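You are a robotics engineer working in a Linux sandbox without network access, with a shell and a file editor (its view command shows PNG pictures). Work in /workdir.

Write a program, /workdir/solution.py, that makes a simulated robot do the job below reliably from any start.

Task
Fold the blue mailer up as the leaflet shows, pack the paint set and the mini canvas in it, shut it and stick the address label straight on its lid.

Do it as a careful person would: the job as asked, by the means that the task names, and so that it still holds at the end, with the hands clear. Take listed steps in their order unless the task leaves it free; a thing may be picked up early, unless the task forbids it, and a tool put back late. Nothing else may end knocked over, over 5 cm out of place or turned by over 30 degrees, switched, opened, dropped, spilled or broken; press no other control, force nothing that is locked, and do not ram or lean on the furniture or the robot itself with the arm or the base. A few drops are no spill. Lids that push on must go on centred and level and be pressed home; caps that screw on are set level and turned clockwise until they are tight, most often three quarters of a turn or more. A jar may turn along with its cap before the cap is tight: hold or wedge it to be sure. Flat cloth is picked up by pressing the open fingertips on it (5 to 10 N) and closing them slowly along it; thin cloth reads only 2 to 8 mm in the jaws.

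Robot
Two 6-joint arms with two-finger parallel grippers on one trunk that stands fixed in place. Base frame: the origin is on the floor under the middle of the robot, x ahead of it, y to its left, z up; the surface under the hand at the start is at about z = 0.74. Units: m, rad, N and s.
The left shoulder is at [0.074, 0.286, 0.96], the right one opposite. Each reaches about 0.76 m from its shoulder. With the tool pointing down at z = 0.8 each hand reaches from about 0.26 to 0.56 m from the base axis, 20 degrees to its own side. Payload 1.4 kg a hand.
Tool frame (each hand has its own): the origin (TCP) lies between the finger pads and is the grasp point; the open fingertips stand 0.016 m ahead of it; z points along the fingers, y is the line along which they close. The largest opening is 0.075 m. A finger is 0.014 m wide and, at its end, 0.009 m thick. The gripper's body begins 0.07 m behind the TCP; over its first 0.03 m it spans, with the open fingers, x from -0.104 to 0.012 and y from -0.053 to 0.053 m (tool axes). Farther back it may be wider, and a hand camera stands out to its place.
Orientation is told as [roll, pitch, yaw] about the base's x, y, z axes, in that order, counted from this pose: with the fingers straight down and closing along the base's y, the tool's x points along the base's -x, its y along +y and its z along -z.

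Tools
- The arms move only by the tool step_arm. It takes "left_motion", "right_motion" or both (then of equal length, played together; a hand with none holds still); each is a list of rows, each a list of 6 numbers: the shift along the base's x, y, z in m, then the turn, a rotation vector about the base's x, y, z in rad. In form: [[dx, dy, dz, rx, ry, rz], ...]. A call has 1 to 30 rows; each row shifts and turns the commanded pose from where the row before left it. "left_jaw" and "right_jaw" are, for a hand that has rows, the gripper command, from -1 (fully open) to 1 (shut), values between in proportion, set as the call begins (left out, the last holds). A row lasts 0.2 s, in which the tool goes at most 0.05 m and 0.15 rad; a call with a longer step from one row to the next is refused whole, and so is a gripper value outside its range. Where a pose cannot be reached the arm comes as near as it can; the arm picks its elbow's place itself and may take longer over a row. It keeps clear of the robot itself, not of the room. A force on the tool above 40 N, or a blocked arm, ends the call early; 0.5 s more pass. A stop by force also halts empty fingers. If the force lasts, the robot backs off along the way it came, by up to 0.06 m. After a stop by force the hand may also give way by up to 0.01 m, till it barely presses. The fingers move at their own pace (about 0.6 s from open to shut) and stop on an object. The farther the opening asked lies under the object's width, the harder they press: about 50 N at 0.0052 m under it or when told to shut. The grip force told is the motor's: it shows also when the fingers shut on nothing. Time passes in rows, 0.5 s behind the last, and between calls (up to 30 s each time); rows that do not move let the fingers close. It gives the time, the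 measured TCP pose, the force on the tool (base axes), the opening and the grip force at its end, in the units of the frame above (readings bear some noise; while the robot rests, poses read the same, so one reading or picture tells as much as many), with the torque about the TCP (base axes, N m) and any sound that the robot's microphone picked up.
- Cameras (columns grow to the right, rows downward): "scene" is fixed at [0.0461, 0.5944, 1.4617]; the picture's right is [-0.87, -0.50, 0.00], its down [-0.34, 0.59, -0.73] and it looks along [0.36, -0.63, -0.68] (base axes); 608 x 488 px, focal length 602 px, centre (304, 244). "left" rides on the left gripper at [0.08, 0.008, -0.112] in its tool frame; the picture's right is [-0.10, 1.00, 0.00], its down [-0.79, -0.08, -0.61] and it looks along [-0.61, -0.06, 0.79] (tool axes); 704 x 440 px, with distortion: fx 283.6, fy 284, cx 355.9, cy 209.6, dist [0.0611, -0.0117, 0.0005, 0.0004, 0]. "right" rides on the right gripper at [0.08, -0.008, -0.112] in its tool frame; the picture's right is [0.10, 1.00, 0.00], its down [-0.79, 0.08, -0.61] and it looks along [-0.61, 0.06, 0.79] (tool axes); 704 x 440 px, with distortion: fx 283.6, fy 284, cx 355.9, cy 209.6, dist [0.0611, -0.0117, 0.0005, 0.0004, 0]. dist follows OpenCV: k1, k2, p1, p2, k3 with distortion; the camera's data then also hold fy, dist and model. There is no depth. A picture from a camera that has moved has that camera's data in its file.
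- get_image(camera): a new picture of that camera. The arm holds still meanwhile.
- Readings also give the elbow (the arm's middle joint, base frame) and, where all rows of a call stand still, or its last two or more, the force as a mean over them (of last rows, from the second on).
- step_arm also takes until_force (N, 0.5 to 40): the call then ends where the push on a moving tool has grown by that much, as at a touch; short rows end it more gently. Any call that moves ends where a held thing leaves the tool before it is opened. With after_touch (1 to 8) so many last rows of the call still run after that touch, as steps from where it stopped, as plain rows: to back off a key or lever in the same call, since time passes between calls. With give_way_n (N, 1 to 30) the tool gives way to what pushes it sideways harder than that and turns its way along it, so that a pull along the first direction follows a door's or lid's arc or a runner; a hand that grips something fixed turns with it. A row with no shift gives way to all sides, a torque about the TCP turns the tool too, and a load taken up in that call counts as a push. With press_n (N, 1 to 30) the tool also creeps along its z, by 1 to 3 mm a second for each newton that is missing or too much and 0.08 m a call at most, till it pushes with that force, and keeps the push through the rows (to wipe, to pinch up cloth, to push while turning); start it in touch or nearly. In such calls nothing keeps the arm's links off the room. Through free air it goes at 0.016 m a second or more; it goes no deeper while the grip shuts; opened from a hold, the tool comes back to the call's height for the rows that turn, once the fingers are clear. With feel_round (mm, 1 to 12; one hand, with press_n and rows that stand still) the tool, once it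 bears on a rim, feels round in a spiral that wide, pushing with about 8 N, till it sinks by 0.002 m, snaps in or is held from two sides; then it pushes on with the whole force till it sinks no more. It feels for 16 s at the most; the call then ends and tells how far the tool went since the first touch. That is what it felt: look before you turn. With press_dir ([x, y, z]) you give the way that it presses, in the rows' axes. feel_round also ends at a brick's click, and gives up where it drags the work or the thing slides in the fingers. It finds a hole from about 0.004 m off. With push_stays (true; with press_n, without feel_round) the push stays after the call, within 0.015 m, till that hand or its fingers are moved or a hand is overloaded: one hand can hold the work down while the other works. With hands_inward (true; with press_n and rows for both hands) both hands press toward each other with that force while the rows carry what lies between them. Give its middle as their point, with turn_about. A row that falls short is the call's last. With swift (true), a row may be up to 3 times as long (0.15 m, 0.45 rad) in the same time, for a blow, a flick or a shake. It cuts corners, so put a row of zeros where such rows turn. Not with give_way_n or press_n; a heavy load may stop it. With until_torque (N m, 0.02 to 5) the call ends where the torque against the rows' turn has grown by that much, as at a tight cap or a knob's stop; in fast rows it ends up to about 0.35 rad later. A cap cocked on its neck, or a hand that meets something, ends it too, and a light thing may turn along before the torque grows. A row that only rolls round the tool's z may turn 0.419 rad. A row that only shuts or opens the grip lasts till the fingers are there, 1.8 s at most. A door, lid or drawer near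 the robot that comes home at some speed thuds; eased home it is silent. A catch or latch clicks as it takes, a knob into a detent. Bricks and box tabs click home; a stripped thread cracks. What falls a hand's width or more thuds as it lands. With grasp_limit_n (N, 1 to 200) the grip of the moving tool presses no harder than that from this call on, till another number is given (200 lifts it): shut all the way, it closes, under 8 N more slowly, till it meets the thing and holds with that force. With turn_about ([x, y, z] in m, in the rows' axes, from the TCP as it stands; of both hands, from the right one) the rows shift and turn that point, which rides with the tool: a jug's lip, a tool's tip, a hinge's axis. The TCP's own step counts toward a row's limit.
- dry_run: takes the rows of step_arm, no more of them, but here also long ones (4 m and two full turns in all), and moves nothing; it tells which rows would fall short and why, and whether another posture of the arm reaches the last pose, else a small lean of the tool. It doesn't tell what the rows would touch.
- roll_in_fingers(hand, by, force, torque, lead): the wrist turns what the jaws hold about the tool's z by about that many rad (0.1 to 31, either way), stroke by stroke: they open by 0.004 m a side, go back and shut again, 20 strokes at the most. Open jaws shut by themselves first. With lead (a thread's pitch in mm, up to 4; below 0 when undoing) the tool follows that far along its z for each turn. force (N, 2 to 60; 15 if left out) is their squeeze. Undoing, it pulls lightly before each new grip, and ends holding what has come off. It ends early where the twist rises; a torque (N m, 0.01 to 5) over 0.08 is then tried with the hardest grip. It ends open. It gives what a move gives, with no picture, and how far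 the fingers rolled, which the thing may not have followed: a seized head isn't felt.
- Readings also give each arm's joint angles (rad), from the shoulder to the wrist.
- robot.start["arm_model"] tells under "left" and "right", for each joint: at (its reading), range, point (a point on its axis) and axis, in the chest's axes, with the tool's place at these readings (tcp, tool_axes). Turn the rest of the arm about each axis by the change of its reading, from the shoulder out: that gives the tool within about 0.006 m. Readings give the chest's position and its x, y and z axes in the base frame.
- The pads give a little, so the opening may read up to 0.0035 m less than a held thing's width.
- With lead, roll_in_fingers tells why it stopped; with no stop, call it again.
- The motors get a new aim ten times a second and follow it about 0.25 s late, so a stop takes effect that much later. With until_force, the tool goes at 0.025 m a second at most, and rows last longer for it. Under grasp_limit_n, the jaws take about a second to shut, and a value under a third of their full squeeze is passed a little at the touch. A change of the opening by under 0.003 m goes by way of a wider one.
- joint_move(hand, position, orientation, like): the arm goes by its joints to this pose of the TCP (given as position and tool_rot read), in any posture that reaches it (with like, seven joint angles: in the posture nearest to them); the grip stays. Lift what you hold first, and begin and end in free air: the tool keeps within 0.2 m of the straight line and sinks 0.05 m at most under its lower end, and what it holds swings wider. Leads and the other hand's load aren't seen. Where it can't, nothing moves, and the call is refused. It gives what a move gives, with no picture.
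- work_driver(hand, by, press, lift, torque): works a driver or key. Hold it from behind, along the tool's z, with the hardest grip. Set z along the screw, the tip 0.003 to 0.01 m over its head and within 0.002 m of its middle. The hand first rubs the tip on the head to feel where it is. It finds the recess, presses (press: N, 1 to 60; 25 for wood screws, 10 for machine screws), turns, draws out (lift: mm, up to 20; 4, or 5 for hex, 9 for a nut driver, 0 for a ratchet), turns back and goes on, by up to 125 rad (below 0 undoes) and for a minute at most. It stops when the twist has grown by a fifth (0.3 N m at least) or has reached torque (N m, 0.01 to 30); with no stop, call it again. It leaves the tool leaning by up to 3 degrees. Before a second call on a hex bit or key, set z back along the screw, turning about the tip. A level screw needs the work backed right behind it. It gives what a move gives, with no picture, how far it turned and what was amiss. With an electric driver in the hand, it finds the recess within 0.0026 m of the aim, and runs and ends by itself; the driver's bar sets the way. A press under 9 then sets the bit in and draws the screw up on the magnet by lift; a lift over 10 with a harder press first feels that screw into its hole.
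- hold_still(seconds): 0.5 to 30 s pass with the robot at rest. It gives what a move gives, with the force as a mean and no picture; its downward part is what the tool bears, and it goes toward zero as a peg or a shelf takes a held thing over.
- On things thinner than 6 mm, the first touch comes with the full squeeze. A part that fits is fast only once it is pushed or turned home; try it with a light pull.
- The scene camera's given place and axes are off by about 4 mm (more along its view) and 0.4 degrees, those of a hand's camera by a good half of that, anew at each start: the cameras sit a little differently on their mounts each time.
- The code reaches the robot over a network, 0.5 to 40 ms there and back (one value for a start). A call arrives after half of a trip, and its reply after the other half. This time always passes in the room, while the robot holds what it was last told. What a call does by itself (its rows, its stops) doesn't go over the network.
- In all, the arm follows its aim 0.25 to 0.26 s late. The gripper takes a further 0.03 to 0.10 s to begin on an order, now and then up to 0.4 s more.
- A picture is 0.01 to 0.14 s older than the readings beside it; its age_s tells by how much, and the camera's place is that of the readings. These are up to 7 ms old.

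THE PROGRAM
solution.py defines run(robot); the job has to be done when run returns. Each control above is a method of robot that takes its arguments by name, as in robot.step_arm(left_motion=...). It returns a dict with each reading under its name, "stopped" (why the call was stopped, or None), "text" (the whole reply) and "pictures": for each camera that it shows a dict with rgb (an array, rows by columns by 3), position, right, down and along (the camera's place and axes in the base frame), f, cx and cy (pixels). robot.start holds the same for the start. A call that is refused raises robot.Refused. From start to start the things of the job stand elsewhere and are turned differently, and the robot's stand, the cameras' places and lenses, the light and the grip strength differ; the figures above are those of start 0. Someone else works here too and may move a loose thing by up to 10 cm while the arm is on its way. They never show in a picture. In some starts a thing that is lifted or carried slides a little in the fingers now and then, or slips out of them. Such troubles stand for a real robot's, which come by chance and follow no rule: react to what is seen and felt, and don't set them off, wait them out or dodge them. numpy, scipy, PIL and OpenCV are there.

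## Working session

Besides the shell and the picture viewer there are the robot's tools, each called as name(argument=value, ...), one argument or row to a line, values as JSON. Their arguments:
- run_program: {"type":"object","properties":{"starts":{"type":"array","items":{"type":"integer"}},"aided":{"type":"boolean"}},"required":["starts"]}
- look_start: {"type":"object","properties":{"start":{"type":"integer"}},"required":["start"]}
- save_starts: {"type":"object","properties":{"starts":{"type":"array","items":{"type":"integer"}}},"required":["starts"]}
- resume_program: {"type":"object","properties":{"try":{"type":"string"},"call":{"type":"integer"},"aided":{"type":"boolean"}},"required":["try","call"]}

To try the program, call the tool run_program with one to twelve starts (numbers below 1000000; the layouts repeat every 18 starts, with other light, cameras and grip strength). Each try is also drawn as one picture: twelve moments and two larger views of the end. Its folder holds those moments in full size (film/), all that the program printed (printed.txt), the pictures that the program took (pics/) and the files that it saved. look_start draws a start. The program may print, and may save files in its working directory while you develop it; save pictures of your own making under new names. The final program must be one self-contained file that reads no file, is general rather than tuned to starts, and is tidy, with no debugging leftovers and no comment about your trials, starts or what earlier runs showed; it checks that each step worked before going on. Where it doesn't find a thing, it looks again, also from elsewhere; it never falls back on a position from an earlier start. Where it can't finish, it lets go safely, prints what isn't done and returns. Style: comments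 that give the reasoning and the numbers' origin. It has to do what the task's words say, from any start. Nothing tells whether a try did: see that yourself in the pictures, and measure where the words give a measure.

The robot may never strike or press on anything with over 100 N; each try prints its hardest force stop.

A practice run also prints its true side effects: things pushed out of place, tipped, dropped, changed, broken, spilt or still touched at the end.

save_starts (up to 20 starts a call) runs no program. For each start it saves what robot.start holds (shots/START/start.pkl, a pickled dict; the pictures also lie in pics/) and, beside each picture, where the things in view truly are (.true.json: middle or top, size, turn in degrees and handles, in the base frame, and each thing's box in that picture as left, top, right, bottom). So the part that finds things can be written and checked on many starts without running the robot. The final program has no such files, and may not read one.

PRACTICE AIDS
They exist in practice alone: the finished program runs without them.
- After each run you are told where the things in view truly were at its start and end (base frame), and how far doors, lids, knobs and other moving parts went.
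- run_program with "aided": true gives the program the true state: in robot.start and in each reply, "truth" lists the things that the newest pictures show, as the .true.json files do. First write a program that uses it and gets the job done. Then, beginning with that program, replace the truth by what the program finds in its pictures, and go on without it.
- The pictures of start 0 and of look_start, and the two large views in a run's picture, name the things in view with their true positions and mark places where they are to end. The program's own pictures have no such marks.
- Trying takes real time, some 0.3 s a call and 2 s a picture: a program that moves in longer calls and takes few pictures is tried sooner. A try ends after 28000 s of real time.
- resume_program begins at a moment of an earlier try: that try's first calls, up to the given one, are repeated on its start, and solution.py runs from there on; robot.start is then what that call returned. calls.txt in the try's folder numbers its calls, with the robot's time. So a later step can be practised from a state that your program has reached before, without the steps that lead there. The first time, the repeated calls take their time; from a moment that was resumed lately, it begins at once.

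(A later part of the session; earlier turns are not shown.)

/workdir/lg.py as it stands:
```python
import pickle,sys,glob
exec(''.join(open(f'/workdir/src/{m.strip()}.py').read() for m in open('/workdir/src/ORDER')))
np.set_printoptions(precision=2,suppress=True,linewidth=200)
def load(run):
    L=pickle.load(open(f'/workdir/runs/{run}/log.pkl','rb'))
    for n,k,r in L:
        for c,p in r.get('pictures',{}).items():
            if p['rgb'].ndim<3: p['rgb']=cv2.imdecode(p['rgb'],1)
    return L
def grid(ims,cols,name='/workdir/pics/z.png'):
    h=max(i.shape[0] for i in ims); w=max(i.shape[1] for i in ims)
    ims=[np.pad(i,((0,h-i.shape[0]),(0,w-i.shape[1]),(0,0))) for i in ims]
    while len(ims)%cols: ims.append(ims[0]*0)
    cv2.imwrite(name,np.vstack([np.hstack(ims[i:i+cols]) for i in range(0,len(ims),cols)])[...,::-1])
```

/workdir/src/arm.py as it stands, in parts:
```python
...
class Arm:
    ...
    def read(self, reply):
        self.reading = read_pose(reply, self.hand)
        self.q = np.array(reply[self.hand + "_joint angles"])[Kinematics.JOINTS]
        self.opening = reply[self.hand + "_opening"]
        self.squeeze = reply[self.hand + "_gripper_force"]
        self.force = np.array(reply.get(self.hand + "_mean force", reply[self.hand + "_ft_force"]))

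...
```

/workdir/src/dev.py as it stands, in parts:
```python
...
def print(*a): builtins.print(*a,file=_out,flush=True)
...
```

run_program(
  starts=[2,8,10,15],
  aided=true,
)

```text
start 2: the program ran to its end; ended at 777 s after 523 calls; force stops 2, the hardest at 42 N; side effects: post mailer right side is still touched; post mailer right inner is still touched; post mailer left side is still touched; picture: runs/075_start2/film.png
truly, at the start (base frame, m): blue mailer middle [0.362, -0.122, 0.742], turned -110.0 degrees; paint set middle [0.399, -0.403, 0.749], turned 56.0 degrees; blue mailer inside top [0.365, -0.123, 0.743], turned -110.0 degrees; mini canvas middle [0.26, -0.441, 0.748], turned -75.0 degrees; address label middle [0.471, 0.217, 0.815], turned -59.0 degrees; blue mailer right inner wall middle [0.298, -0.293, 0.742], turned to -0.0 degrees (shut 90.0, open 0.0); blue mailer left front ear middle [0.326, 0.004, 0.742], turned to -0.0 degrees (shut 90.0, open 0.0); blue mailer right wall top middle [0.309, -0.263, 0.742], turned to -0.0 degrees (shut 90.0, open 0.0); blue mailer front wall middle [0.288, -0.095, 0.742], turned to -0.0 degrees (shut 90.0, open 0.0); blue mailer right outer wall middle [0.32, -0.233, 0.742], turned to -0.0 degrees (shut 90.0, open 0.0); blue mailer right back ear middle [0.397, -0.248, 0.742], turned to -0.0 degrees (shut 90.0, open 0.0); blue mailer left outer wall middle [0.403, -0.011, 0.742], turned to -0.0 degrees (shut 90.0, open 0.0); blue mailer right front ear middle [0.252, -0.195, 0.742], turned to -0.0 degrees (shut 90.0, open 0.0); blue mailer left wall top middle [0.414, 0.019, 0.742], turned to -0.0 degrees (shut 90.0, open 0.0); blue mailer left inner wall middle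 [0.425, 0.049, 0.742], turned to -0.0 degrees (shut 90.0, open 0.0); easel cheek middle [0.331, -0.558, 0.827], turned -90.0 degrees
truly, at the end (base frame, m): blue mailer middle [0.439, -0.109, 0.742], turned 65.0 degrees; paint set middle [0.399, -0.403, 0.749], turned 56.0 degrees; blue mailer inside top [0.435, -0.107, 0.743], turned 65.0 degrees; mini canvas middle [0.26, -0.441, 0.748], turned -75.0 degrees; address label middle [0.471, 0.217, 0.815], turned -59.0 degrees; blue mailer right inner wall middle [0.473, -0.034, 0.774], turned to 111.2 degrees (shut 90.0, open 0.0); blue mailer right outer wall middle [0.476, -0.028, 0.771], turned to 90.3 degrees (shut 90.0, open 0.0); blue mailer right wall top middle [0.474, -0.032, 0.802], turned to 68.8 degrees (shut 90.0, open 0.0); blue mailer left outer wall middle [0.39, -0.216, 0.741], turned to -0.1 degrees (shut 90.0, open 0.0); blue mailer left wall top middle [0.377, -0.245, 0.743], turned to 30.6 degrees (shut 90.0, open 0.0); blue mailer right back ear middle [0.438, -0.015, 0.776], turned to 89.9 degrees (shut 90.0, open 0.0); blue mailer right front ear middle [0.511, -0.048, 0.776], turned to 89.9 degrees (shut 90.0, open 0.0); blue mailer left inner wall middle [0.369, -0.261, 0.77], turned to 29.3 degrees (shut 90.0, open 0.0); blue mailer left back ear middle [0.369, -0.165, 0.775], turned to 101.6 degrees (shut 90.0, open 0.0); blue mailer left front ear middle [0.439, -0.207, 0.775], turned to 77.2 degrees (shut 90.0, open 0.0); blue mailer back wall middle [0.384, -0.083, 0.769], turned to 67.3 degrees (shut 90.0, open 0.0)
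truly, parts that move: blue mailer right inner wall turns from 90 (shut) to 0 (open) degrees: -0 at the start, -0.2 to 111.4 on the way, 111.2 at the end; blue mailer left front ear turns from 90 (shut) to 0 (open) degrees: -0 at the start, -2.5 to 133 on the way, 77.2 at the end; blue mailer right wall top turns from 90 (shut) to 0 (open) degrees: -0 at the start, -0.1 to 81.3 on the way, 68.8 at the end; blue mailer front wall turns from 90 (shut) to 0 (open) degrees: -0 at the start, -0 to 135.7 on the way, 67.5 at the end; blue mailer right outer wall turns from 90 (shut) to 0 (open) degrees: -0 at the start, -1.9 to 90.4 on the way, 90.3 at the end; blue mailer right back ear turns from 90 (shut) to 0 (open) degrees: -0 at the start, -32.8 to 172 on the way, 89.9 at the end; blue mailer left outer wall turns from 90 (shut) to 0 (open) degrees: -0 at the start, -0.8 to 3.1 on the way, -0.1 at the end; blue mailer right front ear turns from 90 (shut) to 0 (open) degrees: -0 at the start, -2.5 to 136.3 on the way, 89.9 at the end
EXC

start 8: the program ran to its end; ended at 122 s after 109 calls; force stops 2, the hardest at 40 N; side effects: none; picture: runs/075_start8/film.png
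truly, at the start (base frame, m): blue mailer middle [0.346, 0.087, 0.741], turned -81.0 degrees; paint set middle [0.423, -0.217, 0.749], turned -72.0 degrees; blue mailer inside top [0.35, 0.087, 0.743], turned -81.0 degrees; mini canvas middle [0.323, -0.234, 0.748], turned -78.0 degrees; address label middle [0.511, 0.295, 0.815], turned -74.0 degrees; blue mailer right inner wall middle [0.374, -0.094, 0.741], turned to -0.0 degrees (shut 90.0, open 0.0); blue mailer right wall top middle [0.369, -0.062, 0.741], turned to -0.0 degrees (shut 90.0, open 0.0); blue mailer right front ear middle [0.286, -0.03, 0.741], turned to -0.0 degrees (shut 90.0, open 0.0); blue mailer right outer wall middle [0.364, -0.03, 0.741], turned to -0.0 degrees (shut 90.0, open 0.0); blue mailer right back ear middle [0.438, -0.006, 0.741], turned to 0.0 degrees (shut 90.0, open 0.0); blue mailer front wall middle [0.268, 0.074, 0.741], turned to 0.0 degrees (shut 90.0, open 0.0); blue mailer back wall middle [0.423, 0.099, 0.741], turned to -0.0 degrees (shut 90.0, open 0.0); blue mailer right lid wing middle [0.515, 0.014, 0.741], turned to 0.0 degrees (shut 90.0, open 0.0); blue mailer left inner wall middle [0.317, 0.267, 0.741], turned to -0.0 degrees (shut 90.0, open 0.0); blue mailer lid middle [0.499, 0.111, 0.741], turned to -0.0 degrees (shut 90.0, open 0.0); easel cheek middle [0.381, -0.408, 0.827], turned -90.0 degrees
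truly, at the end (base frame, m): blue mailer middle [0.354, 0.091, 0.742], turned -82.0 degrees; paint set middle [0.423, -0.217, 0.749], turned -72.0 degrees; blue mailer inside top [0.358, 0.092, 0.743], turned -82.0 degrees; mini canvas middle [0.323, -0.234, 0.748], turned -78.0 degrees; address label middle [0.511, 0.295, 0.815], turned -74.0 degrees; blue mailer front wall middle [0.281, 0.081, 0.758], turned to 33.4 degrees (shut 90.0, open 0.0); blue mailer left front ear middle [0.268, 0.187, 0.757], turned to 0.0 degrees (shut 90.0, open 0.0); blue mailer left outer wall middle [0.338, 0.208, 0.742], turned to -0.0 degrees (shut 90.0, open 0.0); blue mailer right front ear middle [0.296, -0.024, 0.757], turned to 0.0 degrees (shut 90.0, open 0.0); blue mailer left wall top middle [0.333, 0.241, 0.742], turned to 0.0 degrees (shut 90.0, open 0.0); blue mailer back wall middle [0.432, 0.102, 0.742], turned to 0.1 degrees (shut 90.0, open 0.0); blue mailer right outer wall middle [0.37, -0.026, 0.742], turned to 0.1 degrees (shut 90.0, open 0.0); blue mailer left back ear middle [0.416, 0.207, 0.742], turned to 0.0 degrees (shut 90.0, open 0.0); blue mailer left inner wall middle [0.329, 0.272, 0.742], turned to 0.0 degrees (shut 90.0, open 0.0); blue mailer right wall top middle [0.374, -0.058, 0.742], turned to -0.1 degrees (shut 90.0, open 0.0); easel cheek middle [0.381, -0.408, 0.827], turned -90.0 degrees
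truly, parts that move: blue mailer right inner wall turns from 90 (shut) to 0 (open) degrees: -0 at the start, -0 to -0 on the way, -0 at the end; blue mailer right wall top turns from 90 (shut) to 0 (open) degrees: -0 at the start, -0.1 to -0 on the way, -0.1 at the end; blue mailer right front ear turns from 90 (shut) to 0 (open) degrees: -0 at the start, -0 to -0 on the way, 0 at the end; blue mailer right outer wall turns from 90 (shut) to 0 (open) degrees: -0 at the start, -0 to 0.7 on the way, 0.1 at the end; blue mailer right back ear turns from 90 (shut) to 0 (open) degrees: 0 at the start, 0 to 0 on the way, 0 at the end; blue mailer front wall turns from 90 (shut) to 0 (open) degrees: 0 at the start, 0 to 73.1 on the way, 33.4 at the end; blue mailer back wall turns from 90 (shut) to 0 (open) degrees: -0 at the start, -0 to 0.1 on the way, 0.1 at the end; blue mailer right lid wing turns from 90 (shut) to 0 (open) degrees: 0 at the start, 0 to 0 on the way, 0 at the end
EXC

start 10: the program ran to its end; ended at 183 s after 152 calls; force stops 0; side effects: none; picture: runs/075_start10/film.png
truly, at the start (base frame, m): blue mailer middle [0.41, -0.138, 0.742], turned -11.0 degrees; paint set middle [0.496, -0.4, 0.749], turned 36.0 degrees; blue mailer inside top [0.411, -0.134, 0.743], turned -11.0 degrees; mini canvas middle [0.255, -0.41, 0.748], turned 147.0 degrees; address label middle [0.353, 0.245, 0.815], turned -90.0 degrees; blue mailer left back ear middle [0.32, -0.042, 0.742], turned to -0.0 degrees (shut 90.0, open 0.0); blue mailer left front ear middle [0.291, -0.193, 0.742], turned to -0.0 degrees (shut 90.0, open 0.0); blue mailer left lid wing middle [0.343, 0.033, 0.742], turned to -0.0 degrees (shut 90.0, open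 0.0); blue mailer left wall top middle [0.262, -0.109, 0.742], turned to -0.0 degrees (shut 90.0, open 0.0); blue mailer left inner wall middle [0.23, -0.103, 0.742], turned to -0.0 degrees (shut 90.0, open 0.0); blue mailer left outer wall middle [0.294, -0.116, 0.742], turned to -0.0 degrees (shut 90.0, open 0.0); blue mailer front wall middle [0.395, -0.215, 0.742], turned to -0.0 degrees (shut 90.0, open 0.0); blue mailer back wall middle [0.425, -0.061, 0.742], turned to -0.0 degrees (shut 90.0, open 0.0); blue mailer lid middle [0.44, 0.014, 0.742], turned to -0.0 degrees (shut 90.0, open 0.0); blue mailer tuck flap middle [0.454, 0.086, 0.742], turned to 0.0 degrees (shut 90.0, open 0.0); blue mailer right front ear middle [0.499, -0.234, 0.742], turned to -0.0 degrees (shut 90.0, open 0.0)
truly, at the end (base frame, m): blue mailer middle [0.339, -0.148, 0.742], turned -40.0 degrees; paint set middle [0.496, -0.4, 0.749], turned 36.0 degrees; blue mailer inside top [0.342, -0.145, 0.743], turned -40.0 degrees; mini canvas middle [0.255, -0.41, 0.748], turned 147.0 degrees; address label middle [0.353, 0.245, 0.815], turned -90.0 degrees; easel cheek middle [0.331, -0.558, 0.827], turned -90.0 degrees; easel cheek middle [0.331, -0.6, 0.827], turned -90.0 degrees; easel parts holder middle [0.33, -0.6, 0.749], turned -90.0 degrees; blue mailer right front ear middle [0.371, -0.275, 0.742], turned to 0.7 degrees (shut 90.0, open 0.0); label feeder middle [0.401, 0.245, 0.777], turned -90.0 degrees; cross bar middle [0.33, -0.642, 0.764], turned 0.0 degrees; blue mailer front wall middle [0.289, -0.208, 0.742], turned to 0.2 degrees (shut 90.0, open 0.0); blue mailer right inner wall middle [0.467, -0.255, 0.769], turned to 44.4 degrees (shut 90.0, open 0.0); blue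 mailer right outer wall middle [0.43, -0.223, 0.742], turned to -0.0 degrees (shut 90.0, open 0.0); blue mailer right wall top middle [0.455, -0.244, 0.743], turned to 17.9 degrees (shut 90.0, open 0.0); blue mailer left front ear middle [0.208, -0.139, 0.742], turned to 0.1 degrees (shut 90.0, open 0.0)
truly, parts that move: blue mailer left back ear turns from 90 (shut) to 0 (open) degrees: -0 at the start, -0 to 0.1 on the way, 0 at the end; blue mailer left front ear turns from 90 (shut) to 0 (open) degrees: -0 at the start, -0 to 0.2 on the way, 0.1 at the end; blue mailer left lid wing turns from 90 (shut) to 0 (open) degrees: -0 at the start, -0 to 0.1 on the way, 0.1 at the end; blue mailer left wall top turns from 90 (shut) to 0 (open) degrees: -0 at the start, -0 to 84.7 on the way, 39.5 at the end; blue mailer left inner wall turns from 90 (shut) to 0 (open) degrees: -0 at the start, -0.3 to 80.8 on the way, 39.9 at the end; blue mailer left outer wall turns from 90 (shut) to 0 (open) degrees: -0 at the start, -0.4 to 0.5 on the way, 0 at the end; blue mailer front wall turns from 90 (shut) to 0 (open) degrees: -0 at the start, -0 to 0.2 on the way, 0.2 at the end; blue mailer back wall turns from 90 (shut) to 0 (open) degrees: -0 at the start, -0.2 to 0.2 on the way, -0 at the end
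EXC

start 15: the program ran to its end; ended at 896 s after 697 calls; force stops 3, the hardest at 51 N; side effects: post mailer right inner is still touched; picture: runs/075_start15/film.png
truly, at the start (base frame, m): blue mailer middle [0.393, 0.045, 0.742], turned 68.0 degrees; paint set middle [0.235, -0.211, 0.749], turned 154.0 degrees; blue mailer inside top [0.39, 0.047, 0.743], turned 68.0 degrees; mini canvas middle [0.36, -0.314, 0.748], turned -110.0 degrees; address label middle [0.283, 0.324, 0.815], turned -66.0 degrees; blue mailer left inner wall middle [0.326, -0.125, 0.742], turned to -0.0 degrees (shut 90.0, open 0.0); blue mailer left wall top middle [0.338, -0.095, 0.742], turned to -0.0 degrees (shut 90.0, open 0.0); blue mailer left outer wall middle [0.35, -0.064, 0.742], turned to -0.0 degrees (shut 90.0, open 0.0); blue mailer back wall middle [0.32, 0.074, 0.742], turned to -0.0 degrees (shut 90.0, open 0.0); blue mailer lid middle [0.249, 0.103, 0.742], turned to -0.0 degrees (shut 90.0, open 0.0); blue mailer right back ear middle [0.361, 0.172, 0.742], turned to -0.0 degrees (shut 90.0, open 0.0); blue mailer right lid wing middle [0.285, 0.194, 0.742], turned to -0.0 degrees (shut 90.0, open 0.0); blue mailer left back ear middle [0.283, -0.025, 0.742], turned to -0.0 degrees (shut 90.0, open 0.0); blue mailer left front ear middle [0.426, -0.082, 0.742], turned to -0.0 degrees (shut 90.0, open 0.0); blue mailer tuck flap middle [0.181, 0.129, 0.742], turned to 0.0 degrees (shut 90.0, open 0.0); blue mailer right outer wall middle [0.437, 0.155, 0.742], turned to -0.0 degrees (shut 90.0, open 0.0)
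truly, at the end (base frame, m): blue mailer middle [0.267, 0.195, 0.742], turned 117.0 degrees; paint set middle [0.235, -0.211, 0.749], turned 154.0 degrees; blue mailer inside top [0.264, 0.193, 0.743], turned 117.0 degrees; mini canvas middle [0.36, -0.314, 0.748], turned -110.0 degrees; address label middle [0.283, 0.324, 0.815], turned -66.0 degrees; blue mailer left inner wall middle [0.35, 0.032, 0.742], turned to 0.1 degrees (shut 90.0, open 0.0); blue mailer left wall top middle [0.335, 0.06, 0.742], turned to 0.3 degrees (shut 90.0, open 0.0); blue mailer left front ear middle [0.366, 0.126, 0.769], turned to 0.0 degrees (shut 90.0, open 0.0); blue mailer left outer wall middle [0.321, 0.09, 0.741], turned to -0.0 degrees (shut 90.0, open 0.0); blue mailer left back ear middle [0.247, 0.066, 0.742], turned to 0.6 degrees (shut 90.0, open 0.0); easel cheek middle [0.281, -0.458, 0.827], turned -90.0 degrees; easel cheek middle [0.281, -0.5, 0.827], turned -90.0 degrees; blue mailer left lid wing middle [0.163, 0.058, 0.763], turned to 95.2 degrees (shut 90.0, open 0.0); blue mailer front wall middle [0.318, 0.221, 0.77], turned to 74.7 degrees (shut 90.0, open 0.0); blue mailer back wall middle [0.197, 0.16, 0.742], turned to 0.0 degrees (shut 90.0, open 0.0); easel parts holder middle [0.28, -0.5, 0.749], turned -90.0 degrees
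truly, parts that move: blue mailer left inner wall turns from 90 (shut) to 0 (open) degrees: -0 at the start, -0.1 to 3.4 on the way, 0.1 at the end; blue mailer left wall top turns from 90 (shut) to 0 (open) degrees: -0 at the start, -0.5 to 0.5 on the way, 0.3 at the end; blue mailer left outer wall turns from 90 (shut) to 0 (open) degrees: -0 at the start, -0.2 to 0.7 on the way, -0 at the end; blue mailer back wall turns from 90 (shut) to 0 (open) degrees: -0 at the start, -0.2 to 1 on the way, 0 at the end; blue mailer lid turns from 90 (shut) to 0 (open) degrees: -0 at the start, -0.3 to 1.1 on the way, -0.1 at the end; blue mailer right back ear turns from 90 (shut) to 0 (open) degrees: -0 at the start, -0 to 0.7 on the way, 0.5 at the end; blue mailer right lid wing turns from 90 (shut) to 0 (open) degrees: -0 at the start, -0 to 160.8 on the way, 95.4 at the end; blue mailer left back ear turns from 90 (shut) to 0 (open) degrees: -0 at the start, -0 to 1 on the way, 0.6 at the end
EXC
```

```bash
cd /workdir; ./o | cut -c1-230
```

```text
## runs/075_start10
calibration 34 35 [1.47 1.46 2.44 2.44 5.16 2.63]
== mark a 71
 t 77 cpu 13
-- crease the top flap right {'cost': 0.0, 'along': 22, 'flip': 1} None
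 look liw=19 [0.408, -0.138] -11.0 
 look liw=32 [0.405, -0.138] -11.0 
 look liw=39 [0.399, -0.138] -10.0 
 look liw=41 lwt=38 [0.403, -0.14] -10.0 
 look [0.403, -0.14] -10.0 
station [ 0.3 -0.17] -55 [20.64 18.35 28. 20.78 28. ] 70.121
 look [0.346, -0.154] -40.0 
-- crease the top flap right {'cost': 0.0, 'along': -22, 'flip': -1} None
 look riw=22 [0.346, -0.154] -40.0 
 look riw=40 [0.348, -0.157] -39.0 
 look riw=44 rwt=18 [0.339, -0.148] -40.0 
 look [0.339, -0.148] -40.0 
-- crease the tuck flap left {'cost': 0.0, 'along': -25, 'flip': 1} None
!! the left hand can't reach [0.47 0.05 0.83]
 look [0.339, -0.148] -40.0 
-- crease the tuck flap left {'cost': 0.0, 'along': -25, 'flip': 1} None
!! the left hand can't reach [0.47 0.05 0.83]
 look [0.339, -0.148] -40.0 
-- crease the tuck flap left {'cost': 0.0, 'along': -25, 'flip': 1} None
!! the left hand can't reach [0.47 0.05 0.83]
 look [0.339, -0.148] -40.0 
-- crease the tuck flap left {'cost': 0.0, 'along': -25, 'flip': 1} None
!! the left hand can't reach [0.47 0.05 0.83]
 look [0.339, -0.148] -40.0 
Traceback (most recent call last):
 File "solution.py", line 1984, in run
 try: main(rec)
 File "solution.py", line 2042, in main
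 b.do(creases()); keep(b,'b')
 File "solution.py", line 1398, in do
 raise Trouble("it didn't work to " + step.name)
<run_path>.Trouble: it didn't work to crease the tuck flap
## runs/075_start15
calibration 34 35 [1.63 1.62 1.59 1.16 1.32 1.5 ]
== mark a 71
 t 73 cpu 12
-- crease the top flap left {'cost': 0.0, 'along': 22, 'flip': 1} None
 look riw=23 [0.394, 0.047] 68.0 
 look riw=36 [0.395, 0.05] 69.0 
 look riw=38 rwt=42 [0.394, 0.049] 69.0 
 look [0.394, 0.049] 69.0 
-- crease the front flap left {'cost': 0.0, 'along': -30, 'flip': -1} None
 look fw=10 [0.396, 0.048] 69.0 
 look fw=26 [0.389, 0.052] 70.0 
 look fw=36 [0.391, 0.051] 70.0 
!! stopped in row 4 (left hand): the force on the tool passed its limit at 40 N (the readings are from after the stop); the commanded pose is now the measured one
 look fw=67 [0.356, 0.062] 69.0 
-- crease the front flap left {'cost': 0.0, 'along': 30, 'flip': 1} None
!! stopped in row 2 (left hand): the force on the tool passed its limit at 40 N (the readings are from after the stop); the commanded pose is now the measured one
 look [0.346, 0.066] 71.0 
station [ 0.28 -0.13] -26 [ 23. -1000. 20.37 23. ] 85.903
 look riw=36 [0.242, -0.086] 11.0 
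station [ 0.28 -0.13] -26 [ 23. -1000. 18.86 22.69] 42.858
 look rwt=40 [0.287, -0.131] -26.0 
-- crease the tuck flap right {'cost': 0.0, 'along': -25, 'flip': -1} None
 look tf=14 [0.288, -0.128] -26.0 
!! stopped in row 10 (right hand): the force on the tool passed its limit at 51 N (the readings are from after the stop); the commanded pose is now the measured one
 look tf=27 [0.292, -0.124] -26.0 
-- crease the tuck flap right {'cost': 0.0, 'along': -25, 'flip': -1} None
 look tf=38 [0.295, -0.12] -27.0 
 look tf=67 [0.295, -0.122] -26.0 
 look [0.295, -0.122] -26.0 
station [0.47 0.03] 79 [-1000. 24.3 24.3] 72.245
 look [0.446, 0.002] 64.0 
-- crease the wing flap left {'cost': 0.0, 'along': 163.7, 'flip': 1} None
 look rlw=24 [0.447, 0.006] 64.0 
 look rlw=42 [0.448, 0.01] 64.0 
 look rlw=66 [0.446, 0.009] 64.0 
 held [ 39.8 165.5 7.7] [-1. -4. 15.] 17.2 0 rlw=161 [0.447, 0.012] 64.0 
 look rlw=96 [0.446, 0.011] 64.0 
station [0.47 0.01] 79 [-1000. 25.06] 27.828
 look [0.472, 0.011] 79.0 
-- crease the wing flap left {'cost': 0.0, 'along': 163.7, 'flip': -1} None
 look llw=25 [0.47, 0.007] 79.0 
 look llw=41 [0.469, 0.002] 79.0 
 look llw=66 [0.47, 0.005] 79.0 
 held [-37.9 166.1 8.1] [-1. 1. 13.] 17.2 0 llw=161 [0.47, 0.003] 79.0 
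 look llw=96 [0.47, 0.004] 79.0 
station [0.32 0.1 ] 124 [21.43] 39.392
 look [0.322, 0.093] 124.0 
-- crease the top flap left {'cost': 0.0, 'along': -22, 'flip': 1} None
 look [0.295, 0.118] 127.0 
 look [0.288, 0.144] 124.0 
 look [0.281, 0.169] 122.0 
 look fw=69 [0.281, 0.171] 122.0 
 look [0.282, 0.174] 122.0 
 look fw=72 [0.281, 0.175] 122.0 
 look [0.283, 0.176] 123.0 
!! a flap doesn't stay up
 look [0.283, 0.176] 123.0 
station [0.31 0.13] 131 [22.] 65.231
 look fw=67 riw=38 rwt=42 [0.312, 0.13] 131.0 
-- crease the top flap left {'cost': 0.0, 'along': -22, 'flip': 1} None
 look [0.304, 0.141] 131.0 
 look [0.296, 0.162] 130.0 
 look fw=69 [0.286, 0.177] 129.0 
 look fw=71 [0.288, 0.178] 129.0 
 look fw=73 [0.291, 0.178] 129.0 
 look fw=76 [0.278, 0.196] 128.0 
 look fw=77 [0.281, 0.195] 128.0 
!! a flap doesn't stay up
 look [0.281, 0.194] 128.0 
station [0.29 0.07] 121 [22.] 83.154
 look fw=67 [0.305, 0.079] 121.0 
-- crease the top flap left {'cost': 0.0, 'along': 22, 'flip': 1} None
 look [0.302, 0.093] 120.0 
 look [0.29, 0.121] 120.0 
 look [0.285, 0.134] 121.0 
 look [0.283, 0.143] 121.0 
 look [0.28, 0.161] 120.0 
 look [0.278, 0.167] 120.0 
 look fw=70 [0.278, 0.172] 120.0 
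!! a flap doesn't stay up
 look [0.278, 0.172] 120.0 
station [0.3 0.08] 120 [23.] 73.219
 look fw=67 [0.311, 0.082] 120.0 
-- crease the top flap left {'cost': 0.0, 'along': 22, 'flip': 1} None
 look [0.297, 0.106] 121.0 
 look [0.283, 0.142] 120.0 
 look [0.282, 0.154] 120.0 
 look [0.278, 0.167] 119.0 
 look fw=70 [0.275, 0.175] 119.0 
 look fw=71 [0.276, 0.176] 119.0 
 look fw=75 [0.267, 0.195] 117.0 
!! a flap doesn't stay up
 look [0.267, 0.195] 117.0 
Traceback (most recent call last):
 File "solution.py", line 1984, in run
 try: main(rec)
 File "solution.py", line 2042, in main
 b.do(creases()); keep(b,'b')
 File "solution.py", line 1398, in do
 raise Trouble("it didn't work to " + step.name)
<run_path>.Trouble: it didn't work to crease the top flap
## runs/075_start2
calibration 32 34 [1.52 1.22 1.27 1.36 1.46 1.38]
== mark a 69
 t 71 cpu 12
-- crease the front flap right {'cost': 0.0, 'along': 30, 'flip': 1} None
 look fw=19 [0.362, -0.123] -110.0 
 look fw=30 [0.361, -0.123] -110.0 
!! stopped in row 2 (right hand): the force on the tool passed its limit at 40 N (the readings are from after the stop); the commanded pose is now the measured one
 look [0.36, -0.122] -110.0 
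-- crease the front flap right {'cost': 0.0, 'along': 30, 'flip': 1} None
 look fw=66 [0.36, -0.124] -109.0 
 held [ 36.2 -30.4 9. ] [-2. -1. 9.] 13.8 3 fw=130 [0.359, -0.124] -109.0 
 look fw=75 [0.367, -0.128] -108.0 
station [ 0.3 -0.15] -78 [28. 20. 25.06 28. 24.65] 46.16
 look [0.31, -0.145] -79.0 
-- crease the tuck flap right {'cost': 0.0, 'along': 25, 'flip': -1} None
 look tf=6 [0.314, -0.144] -79.0 
 look tf=26 [0.316, -0.144] -79.0 
 look tf=40 [0.314, -0.145] -79.0 
 look tf=68 [0.317, -0.143] -79.0 
 look [0.317, -0.143] -79.0 
-- crease the top flap right {'cost': 0.0, 'along': -22, 'flip': -1} None
 look riw=18 [0.316, -0.14] -79.0 
 look riw=32 [0.316, -0.142] -80.0 
 look riw=37 [0.316, -0.145] -80.0 
 look riw=40 rwt=35 [0.318, -0.134] -82.0 
 look [0.318, -0.134] -82.0 
-- crease the top flap right {'cost': 0.0, 'along': 22, 'flip': 1} None
 look liw=20 [0.317, -0.133] -82.0 
 look liw=35 [0.317, -0.129] -82.0 
 look liw=38 lwt=37 [0.318, -0.135] -82.0 
 look [0.318, -0.135] -82.0 
station [ 0.42 -0.09] 23 [28. 26.2] 42.853
 look liw=36 [0.424, -0.094] 22.0 
-- crease the wing flap left {'cost': 0.0, 'along': 163.7, 'flip': 1} None
 look rlw=24 [0.427, -0.092] 21.0 
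 look rlw=36 [0.427, -0.092] 21.0 
 look rlw=46 [0.43, -0.091] 21.0 
 look rlw=66 [0.426, -0.092] 21.0 
 held [ 38. 166.2 6.1] [ 0. 1. 16.] 17.1 0 rlw=161 [0.428, -0.092] 21.0 
 look rlw=96 [0.428, -0.092] 21.0 
-- crease the wing flap left {'cost': 0.0, 'along': 163.7, 'flip': -1} None
 look llw=22 [0.426, -0.092] 22.0 
 look llw=35 [0.423, -0.093] 21.0 
 look llw=44 [0.419, -0.093] 21.0 
 look llw=69 [0.417, -0.093] 21.0 
 held [-41.4 164.6 7.7] [ 2. -4. 13.] 16.9 0 llw=160 [0.413, -0.093] 21.0 
 look llw=96 [0.414, -0.092] 21.0 
== mark b 356
 t 466 cpu 20
-- fold the back wall left {'cost': 0.0, 'u': 25, 'flip': -1, 'tilt': 0} (('floor', -25, -20), (-168.690, 20.396), 180)
 back 146.342 148.632 [22.6 62.7 77.4] [ 0. 7. 11.] 2.2 57 bw=148 lbe=-33 l=-110 rbe=-33 tf=1 [0.414, -0.092] 21.0 
 look bw=83 lbe=-16 l=-55 tf=21 [0.415, -0.092] 21.0 
== mark c 378
 t 512 cpu 21
station [ 0.41 -0.07] 88 [22.08 24.27 22.69 21.01] 34.828
 look [0.418, -0.064] 87.0 
-- turn a front ear in right {'cost': (0.003), 'how': ((180, 12), 60, 0)} ((('outer', 1), 118, 0), (50, 14), 45)
 ear [-72.8 -38.7 18.7] [-7. 4. 2.] 0.0 28 fw=77 lfe=133 rbe=-16 row=2 [0.422, -0.062] 89.0 2 
 look lfe=77 row=-0 [0.422, -0.062] 89.0 
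-- turn a front ear in left {'cost': (0.006), 'how': ((30, 35), 60, 0)} ((('outer', -1), -118, 0), (130, 14), 90)
 ear [ 81.7 -50. 22.2] [11. -1. 4.] 0.0 41 fw=92 low=3 rfe=90 riw=38 row=-2 [0.433, -0.069] 84.0 3 
 look rfe=51 row=-0 [0.433, -0.069] 84.0 
-- turn a front ear in left {'cost': (0.004), 'how': ((0, 24), 120, 0.35)} ((('outer', -1), -118, 0), (130, 14), 90)
 ear [ 71.3 -34.8 20. ] [6. 5. 2.] 0.0 42 fw=68 low=0 rfe=136 [0.436, -0.07] 83.0 
 look rfe=80 [0.436, -0.07] 82.0 
-- turn a back ear in left {'cost': (0.005), 'how': ((30, 12), 150, 0)} ((('outer', -1), -118, 0), (130, 14), 90)
 ear [74.7 42.2 14.7] [17. 1. 11.] 0.0 42 bw=96 l=-65 rbe=25 rlw=132 [0.449, -0.081] 76.0 
 look rbe=9 riw=30 rlw=96 rwt=31 [0.448, -0.08] 76.0 
-- turn a back ear in left {'cost': (0.004), 'how': ((60, 12), 120, 0.35)} ((('outer', -1), -118, 0), (130, 14), 90)
 ear [53.5 38.8 13.8] [4. 3. 2.] 0.0 42 bw=70 rbe=172 [0.449, -0.081] 76.0 
 look rbe=102 [0.449, -0.081] 76.0 
-- turn a back ear in right {'cost': (0.006), 'how': ((150, 24), 60, 0)} ((('outer', 1), 118, 0), (50, 14), 90)
 ear [-77. 50.5 7.7] [-13. 2. 5.] 0.0 26 bw=93 lbe=58 llw=98 lwt=30 l=-70 [0.46, -0.078] 80.0 
 look lbe=32 liw=29 llw=96 [0.463, -0.079] 82.0 
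-- turn a back ear in right {'cost': (0.003), 'how': ((120, 12), 30, 0)} ((('outer', 1), 118, 0), (50, 14), 90)
 ear [-58.9 40. 13.2] [-4. 0. 3.] 0.0 27 bw=68 lbe=172 [0.463, -0.079] 82.0 
 look lbe=102 [0.463, -0.079] 82.0 
== mark d 470
 t 695 cpu 44
station [ 0.44 -0.08] 59 [26.] 28.414
 look l=-67 [0.45, -0.077] 59.0 
-- raise a side wall left {'cost': 0.002} ((('outer', -1), -118, 0), (180, 14), 90)
 look row=32 [0.45, -0.077] 59.0 
== mark e1 490
 t 731 cpu 46
station [ 0.43 -0.11] 66 [25.83] 27.732
 look [0.439, -0.109] 65.0 
left (0, 1, -15)
 245 [78.7 -2. 27.4] [ 3. 11. 3.] 26.3 1 rbe=89 rfe=89 riw=77 row=88 rwt=78 [0.439, -0.109] 65.0 
 sq 12 [86. -2.4 32.1] [ 0. 0. -0.] 8.9 12 riw=111 rwt=69 [0.439, -0.109] 65.0 1 
 down [87.3 0.3 13. ] [ 0. -2. 20.] 9.2 14 riw=109 row=90 rwt=71 [0.439, -0.109] 65.0 
 sq 22 [87. -0.1 29.1] [-1. -6. -0.] 8.6 34 riw=111 rwt=69 [0.439, -0.109] 65.0 
Traceback (most recent call last):
 File "solution.py", line 1984, in run
 try: main(rec)
 File "solution.py", line 2047, in main
 step,plan=b.arrange([RollOver(side)]); print(plan[0].hand,plan[1].how); step.run(b,*plan); keep(b,'f%d'%side)
 File "solution.py", line 1896, in run
 self.lock(bench, arm, stroke[-1][0], holder)
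 File "solution.py", line 1910, in lock
 rig.move({arm: arm.loaded(T, -1.3 * force * EZ)}, speed=0.02)
 File "solution.py", line 517, in move
 return self.play(paths, jaws, **options)
 File "solution.py", line 498, in play
 raise Trouble(stop)
<run_path>.Trouble: stopped in row 17 (left hand): the force on the tool passed its limit at 42 N (the readings are from after the stop); the commanded pose is now the measured one
## runs/075_start8
calibration 33 35 [1.53 1.59 1.51 1.28 1.42 1.49]
== mark a 71
 t 72 cpu 12
-- crease the front flap left {'cost': 0.0, 'along': -30, 'flip': -1} None
 look fw=23 [0.341, 0.087] -81.0 
 look fw=34 [0.34, 0.087] -81.0 
!! stopped in row 2 (left hand): the force on the tool passed its limit at 40 N (the readings are from after the stop); the commanded pose is now the measured one
 look [0.344, 0.088] -81.0 
-- crease the front flap left {'cost': 0.0, 'along': -30, 'flip': -1} None
!! stopped in row 2 (left hand): the force on the tool passed its limit at 40 N (the readings are from after the stop); the commanded pose is now the measured one
 look [0.354, 0.091] -82.0 
Traceback (most recent call last):
 File "solution.py", line 1984, in run
 try: main(rec)
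 File "solution.py", line 2042, in main
 b.do(creases()); keep(b,'b')
 File "solution.py", line 1399, in do
 step, (arm, way, holder, hold) = self.arrange(steps)
 File "solution.py", line 1379, in arrange
 raise Trouble("there is no room to " + steps[0].name)
<run_path>.Trouble: there is no room to crease the front flap
```

```bash
cd /workdir; cat tr.py; python3 - <<'E'
exec(open('lg.py').read())
for run in ('075_start8','075_start2','075_start15'):
    L=pickle.load(open(f'runs/{run}/log.pkl','rb'))
    print(run,[r['n'] for n,k,r in L[1:] if r.get('stopped')],[r['n'] for n,k,r in L[1:] if n=='get_image'][35:][:70:2] if run.endswith('15') else '')
E
python3 tr.py 075_start8 88 109
```

```text
exec(open('lg.py').read())
L=load(sys.argv[1]); a,b=int(sys.argv[2]),int(sys.argv[3])
for n,k,r in L[1:]:
    if a<=r['n']<=b:
        if n=='step_arm':
            h='left' if 'left_motion' in k else 'right'
            print(r['n'],h[0],len(k[h+'_motion']),{a:(round(b,2) if isinstance(b,float) else b) for a,b in k.items() if 'motion' not in a},np.array(r[h+'_position'])*1000,np.round(r[h+'_ft_force']),round(r[h+'_opening']*1000,1),(r['stopped'] or '')[:60])
        else: print(r['n'],n,k)
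075_start8 [92, 104] 
075_start2 [90, 521] 
075_start15 [135, 147, 183] [81, 100, 111, 127, 153, 168, 188, 209, 219, 236, 257, 271, 289, 310, 324, 350, 374, 398, 413, 433, 457, 481, 505, 515, 540, 563, 587, 602, 622, 646, 670, 694]
88 l 7 {} [246.8 100.8 767.4] [ 3. -2. -3.] 75.2 
89 get_image {'camera': 'left'}
90 l 1 {'left_jaw': -0.74} [256.4 102.  768.1] [-0. -2.  0.] 66.6 
91 l 2 {} [255.1 102.5 758.2] [-0.  1. 15.] 65.2 
92 l 2 {'left_jaw': -0.1, 'grasp_limit_n': 16} [261.2 103.6 758.7] [-2.  0.  4.] 50.9 stopped in row 2 (left hand): the force on the tool passed i
93 joint_move {'hand': 'left', 'position': [0.2612, 0.1036, 0.7587], 'orientation': [-0.024000000000000132, -0.026000000000000023, -1.3330000000000002], 'like': [0.829, 0.515, 0.0, 2.147, 0.468, 1.536, -0.504]}
94 joint_move {'hand': 'right', 'position': [0.2562, -0.4208, 0.985], 'orientation': [-0.058, -0.009000000000000119, 0.0010000000000000009], 'like': [-0.436, -0.044, 0.0, 1.848, 1.304, 1.62, -0.438]}
95 l 1 {} [261.1 103.6 759.2] [-2.  2.  2.] 51.7 
96 l 4 {} [260.6 106.4 838.3] [ 0. -1. -3.] 51.7 
97 get_image {'camera': 'left'}
98 r 1 {} [ 255.7 -421.3  985. ] [ 3. -0.  2.] 75.0 
99 l 1 {'left_jaw': -1.0} [258.6 106.  836.1] [ 0. -1.  1.] 74.8 
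100 l 3 {'left_jaw': -0.74} [260.4 103.5 769.2] [-1.  1.  3.] 65.8 
101 l 2 {} [257.2 103.2 758. ] [ 2. -3. 18.] 65.7 
102 l 2 {'left_jaw': -0.1, 'grasp_limit_n': 16} [261.7 104.7 757.6] [-2. -1. 19.] 52.3 
103 l 2 {'left_jaw': -0.07, 'grasp_limit_n': 16} [265.1 105.1 757.1] [ 1. -0. 17.] 41.1 
104 l 2 {'left_jaw': 0.27, 'grasp_limit_n': 25} [268.  105.2 758.1] [-0.  0.  3.] 37.3 stopped in row 2 (left hand): the force on the tool passed i
105 joint_move {'hand': 'left', 'position': [0.268, 0.1052, 0.7581], 'orientation': [-0.0050000000000000044, -0.02400000000000002, -1.3389999999999995], 'like': [0.819, 0.522, 0.0, 2.138, 0.463, 1.553, -0.518]}
106 joint_move {'hand': 'right', 'position': [0.2557, -0.4211, 0.9849], 'orientation': [-0.05800000000000001, -0.008999999999999897, -3.469446951953614e-18], 'like': [-0.438, -0.044, 0.0, 1.85, 1.304, 1.62, -0.44]}
107 l 1 {} [267.4 105.2 758.7] [ 1. -0.  1.] 38.5 
108 l 4 {} [266.3 106.5 837.6] [ 0. -0. -2.] 38.6 
109 get_image {'camera': 'left'}
```

```bash
cd /workdir && ls && wc -l src/*.py x.py && cat src/ORDER && cat b o
```

```text
b
body.py
build.py
cal0.py
cal3.py
dr.py
draw.py
e20.py
e21.py
e22.py
e23.py
e24.py
e25.py
e26.py
e27.py
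e28.py
e29.py
e30.py
e31.py
e32.py
e33.py
e34.py
e35.py
e36.py
e37.py
e38.py
e39.py
e40.py
e41.py
e42.py
e43.py
e44.py
e45.py
e46.py
e47.py
fix_003_start0.pkl
fix_003_start7.pkl
fs.py
geo0.py
guard.py
lg.py
maps.py
mock.py
o
old
pics
pv.py
r1.py
r2.py
r3.py
r4.py
r5.py
r6.py
r7.py
r8.py
reach.py
replay.py
runs
rv.py
s7.py
shots
solution.py
src
st.py
start0
stiff.py
sv.py
t1.py
t2.py
t3.py
t4.py
t5.py
t6.py
t7.py
t8.py
t9.py
tr.py
util.py
x.py
x_old.py
   201 src/arm.py
   180 src/bench.py
   146 src/blank.py
    46 src/dev.py
   488 src/fold.py
    92 src/hand.py
   184 src/kin.py
   129 src/mailer.py
   245 src/plan.py
    80 src/see.py
   106 src/survey.py
    86 src/things.py
    53 x.py
  2036 total
kin
see
hand
arm
blank
things
survey
mailer
plan
bench
fold
#!/bin/bash
# b eN [run mark]
e=$1; shift; cat x.py $e.py > /tmp/exp.py; python3 build.py /tmp/exp.py "$@"
#!/bin/bash
n=$(ls runs|tail -1|cut -c1-3); for d in runs/${1:-$n}_*; do echo "## $d"; sed 's/np.float64//g; s/\(\.[0-9][0-9][0-9]\)[0-9]\{5,\}/\1/g; s/  */ /g' $d/out.txt | grep -v '^ *[~^]*$'; done
```

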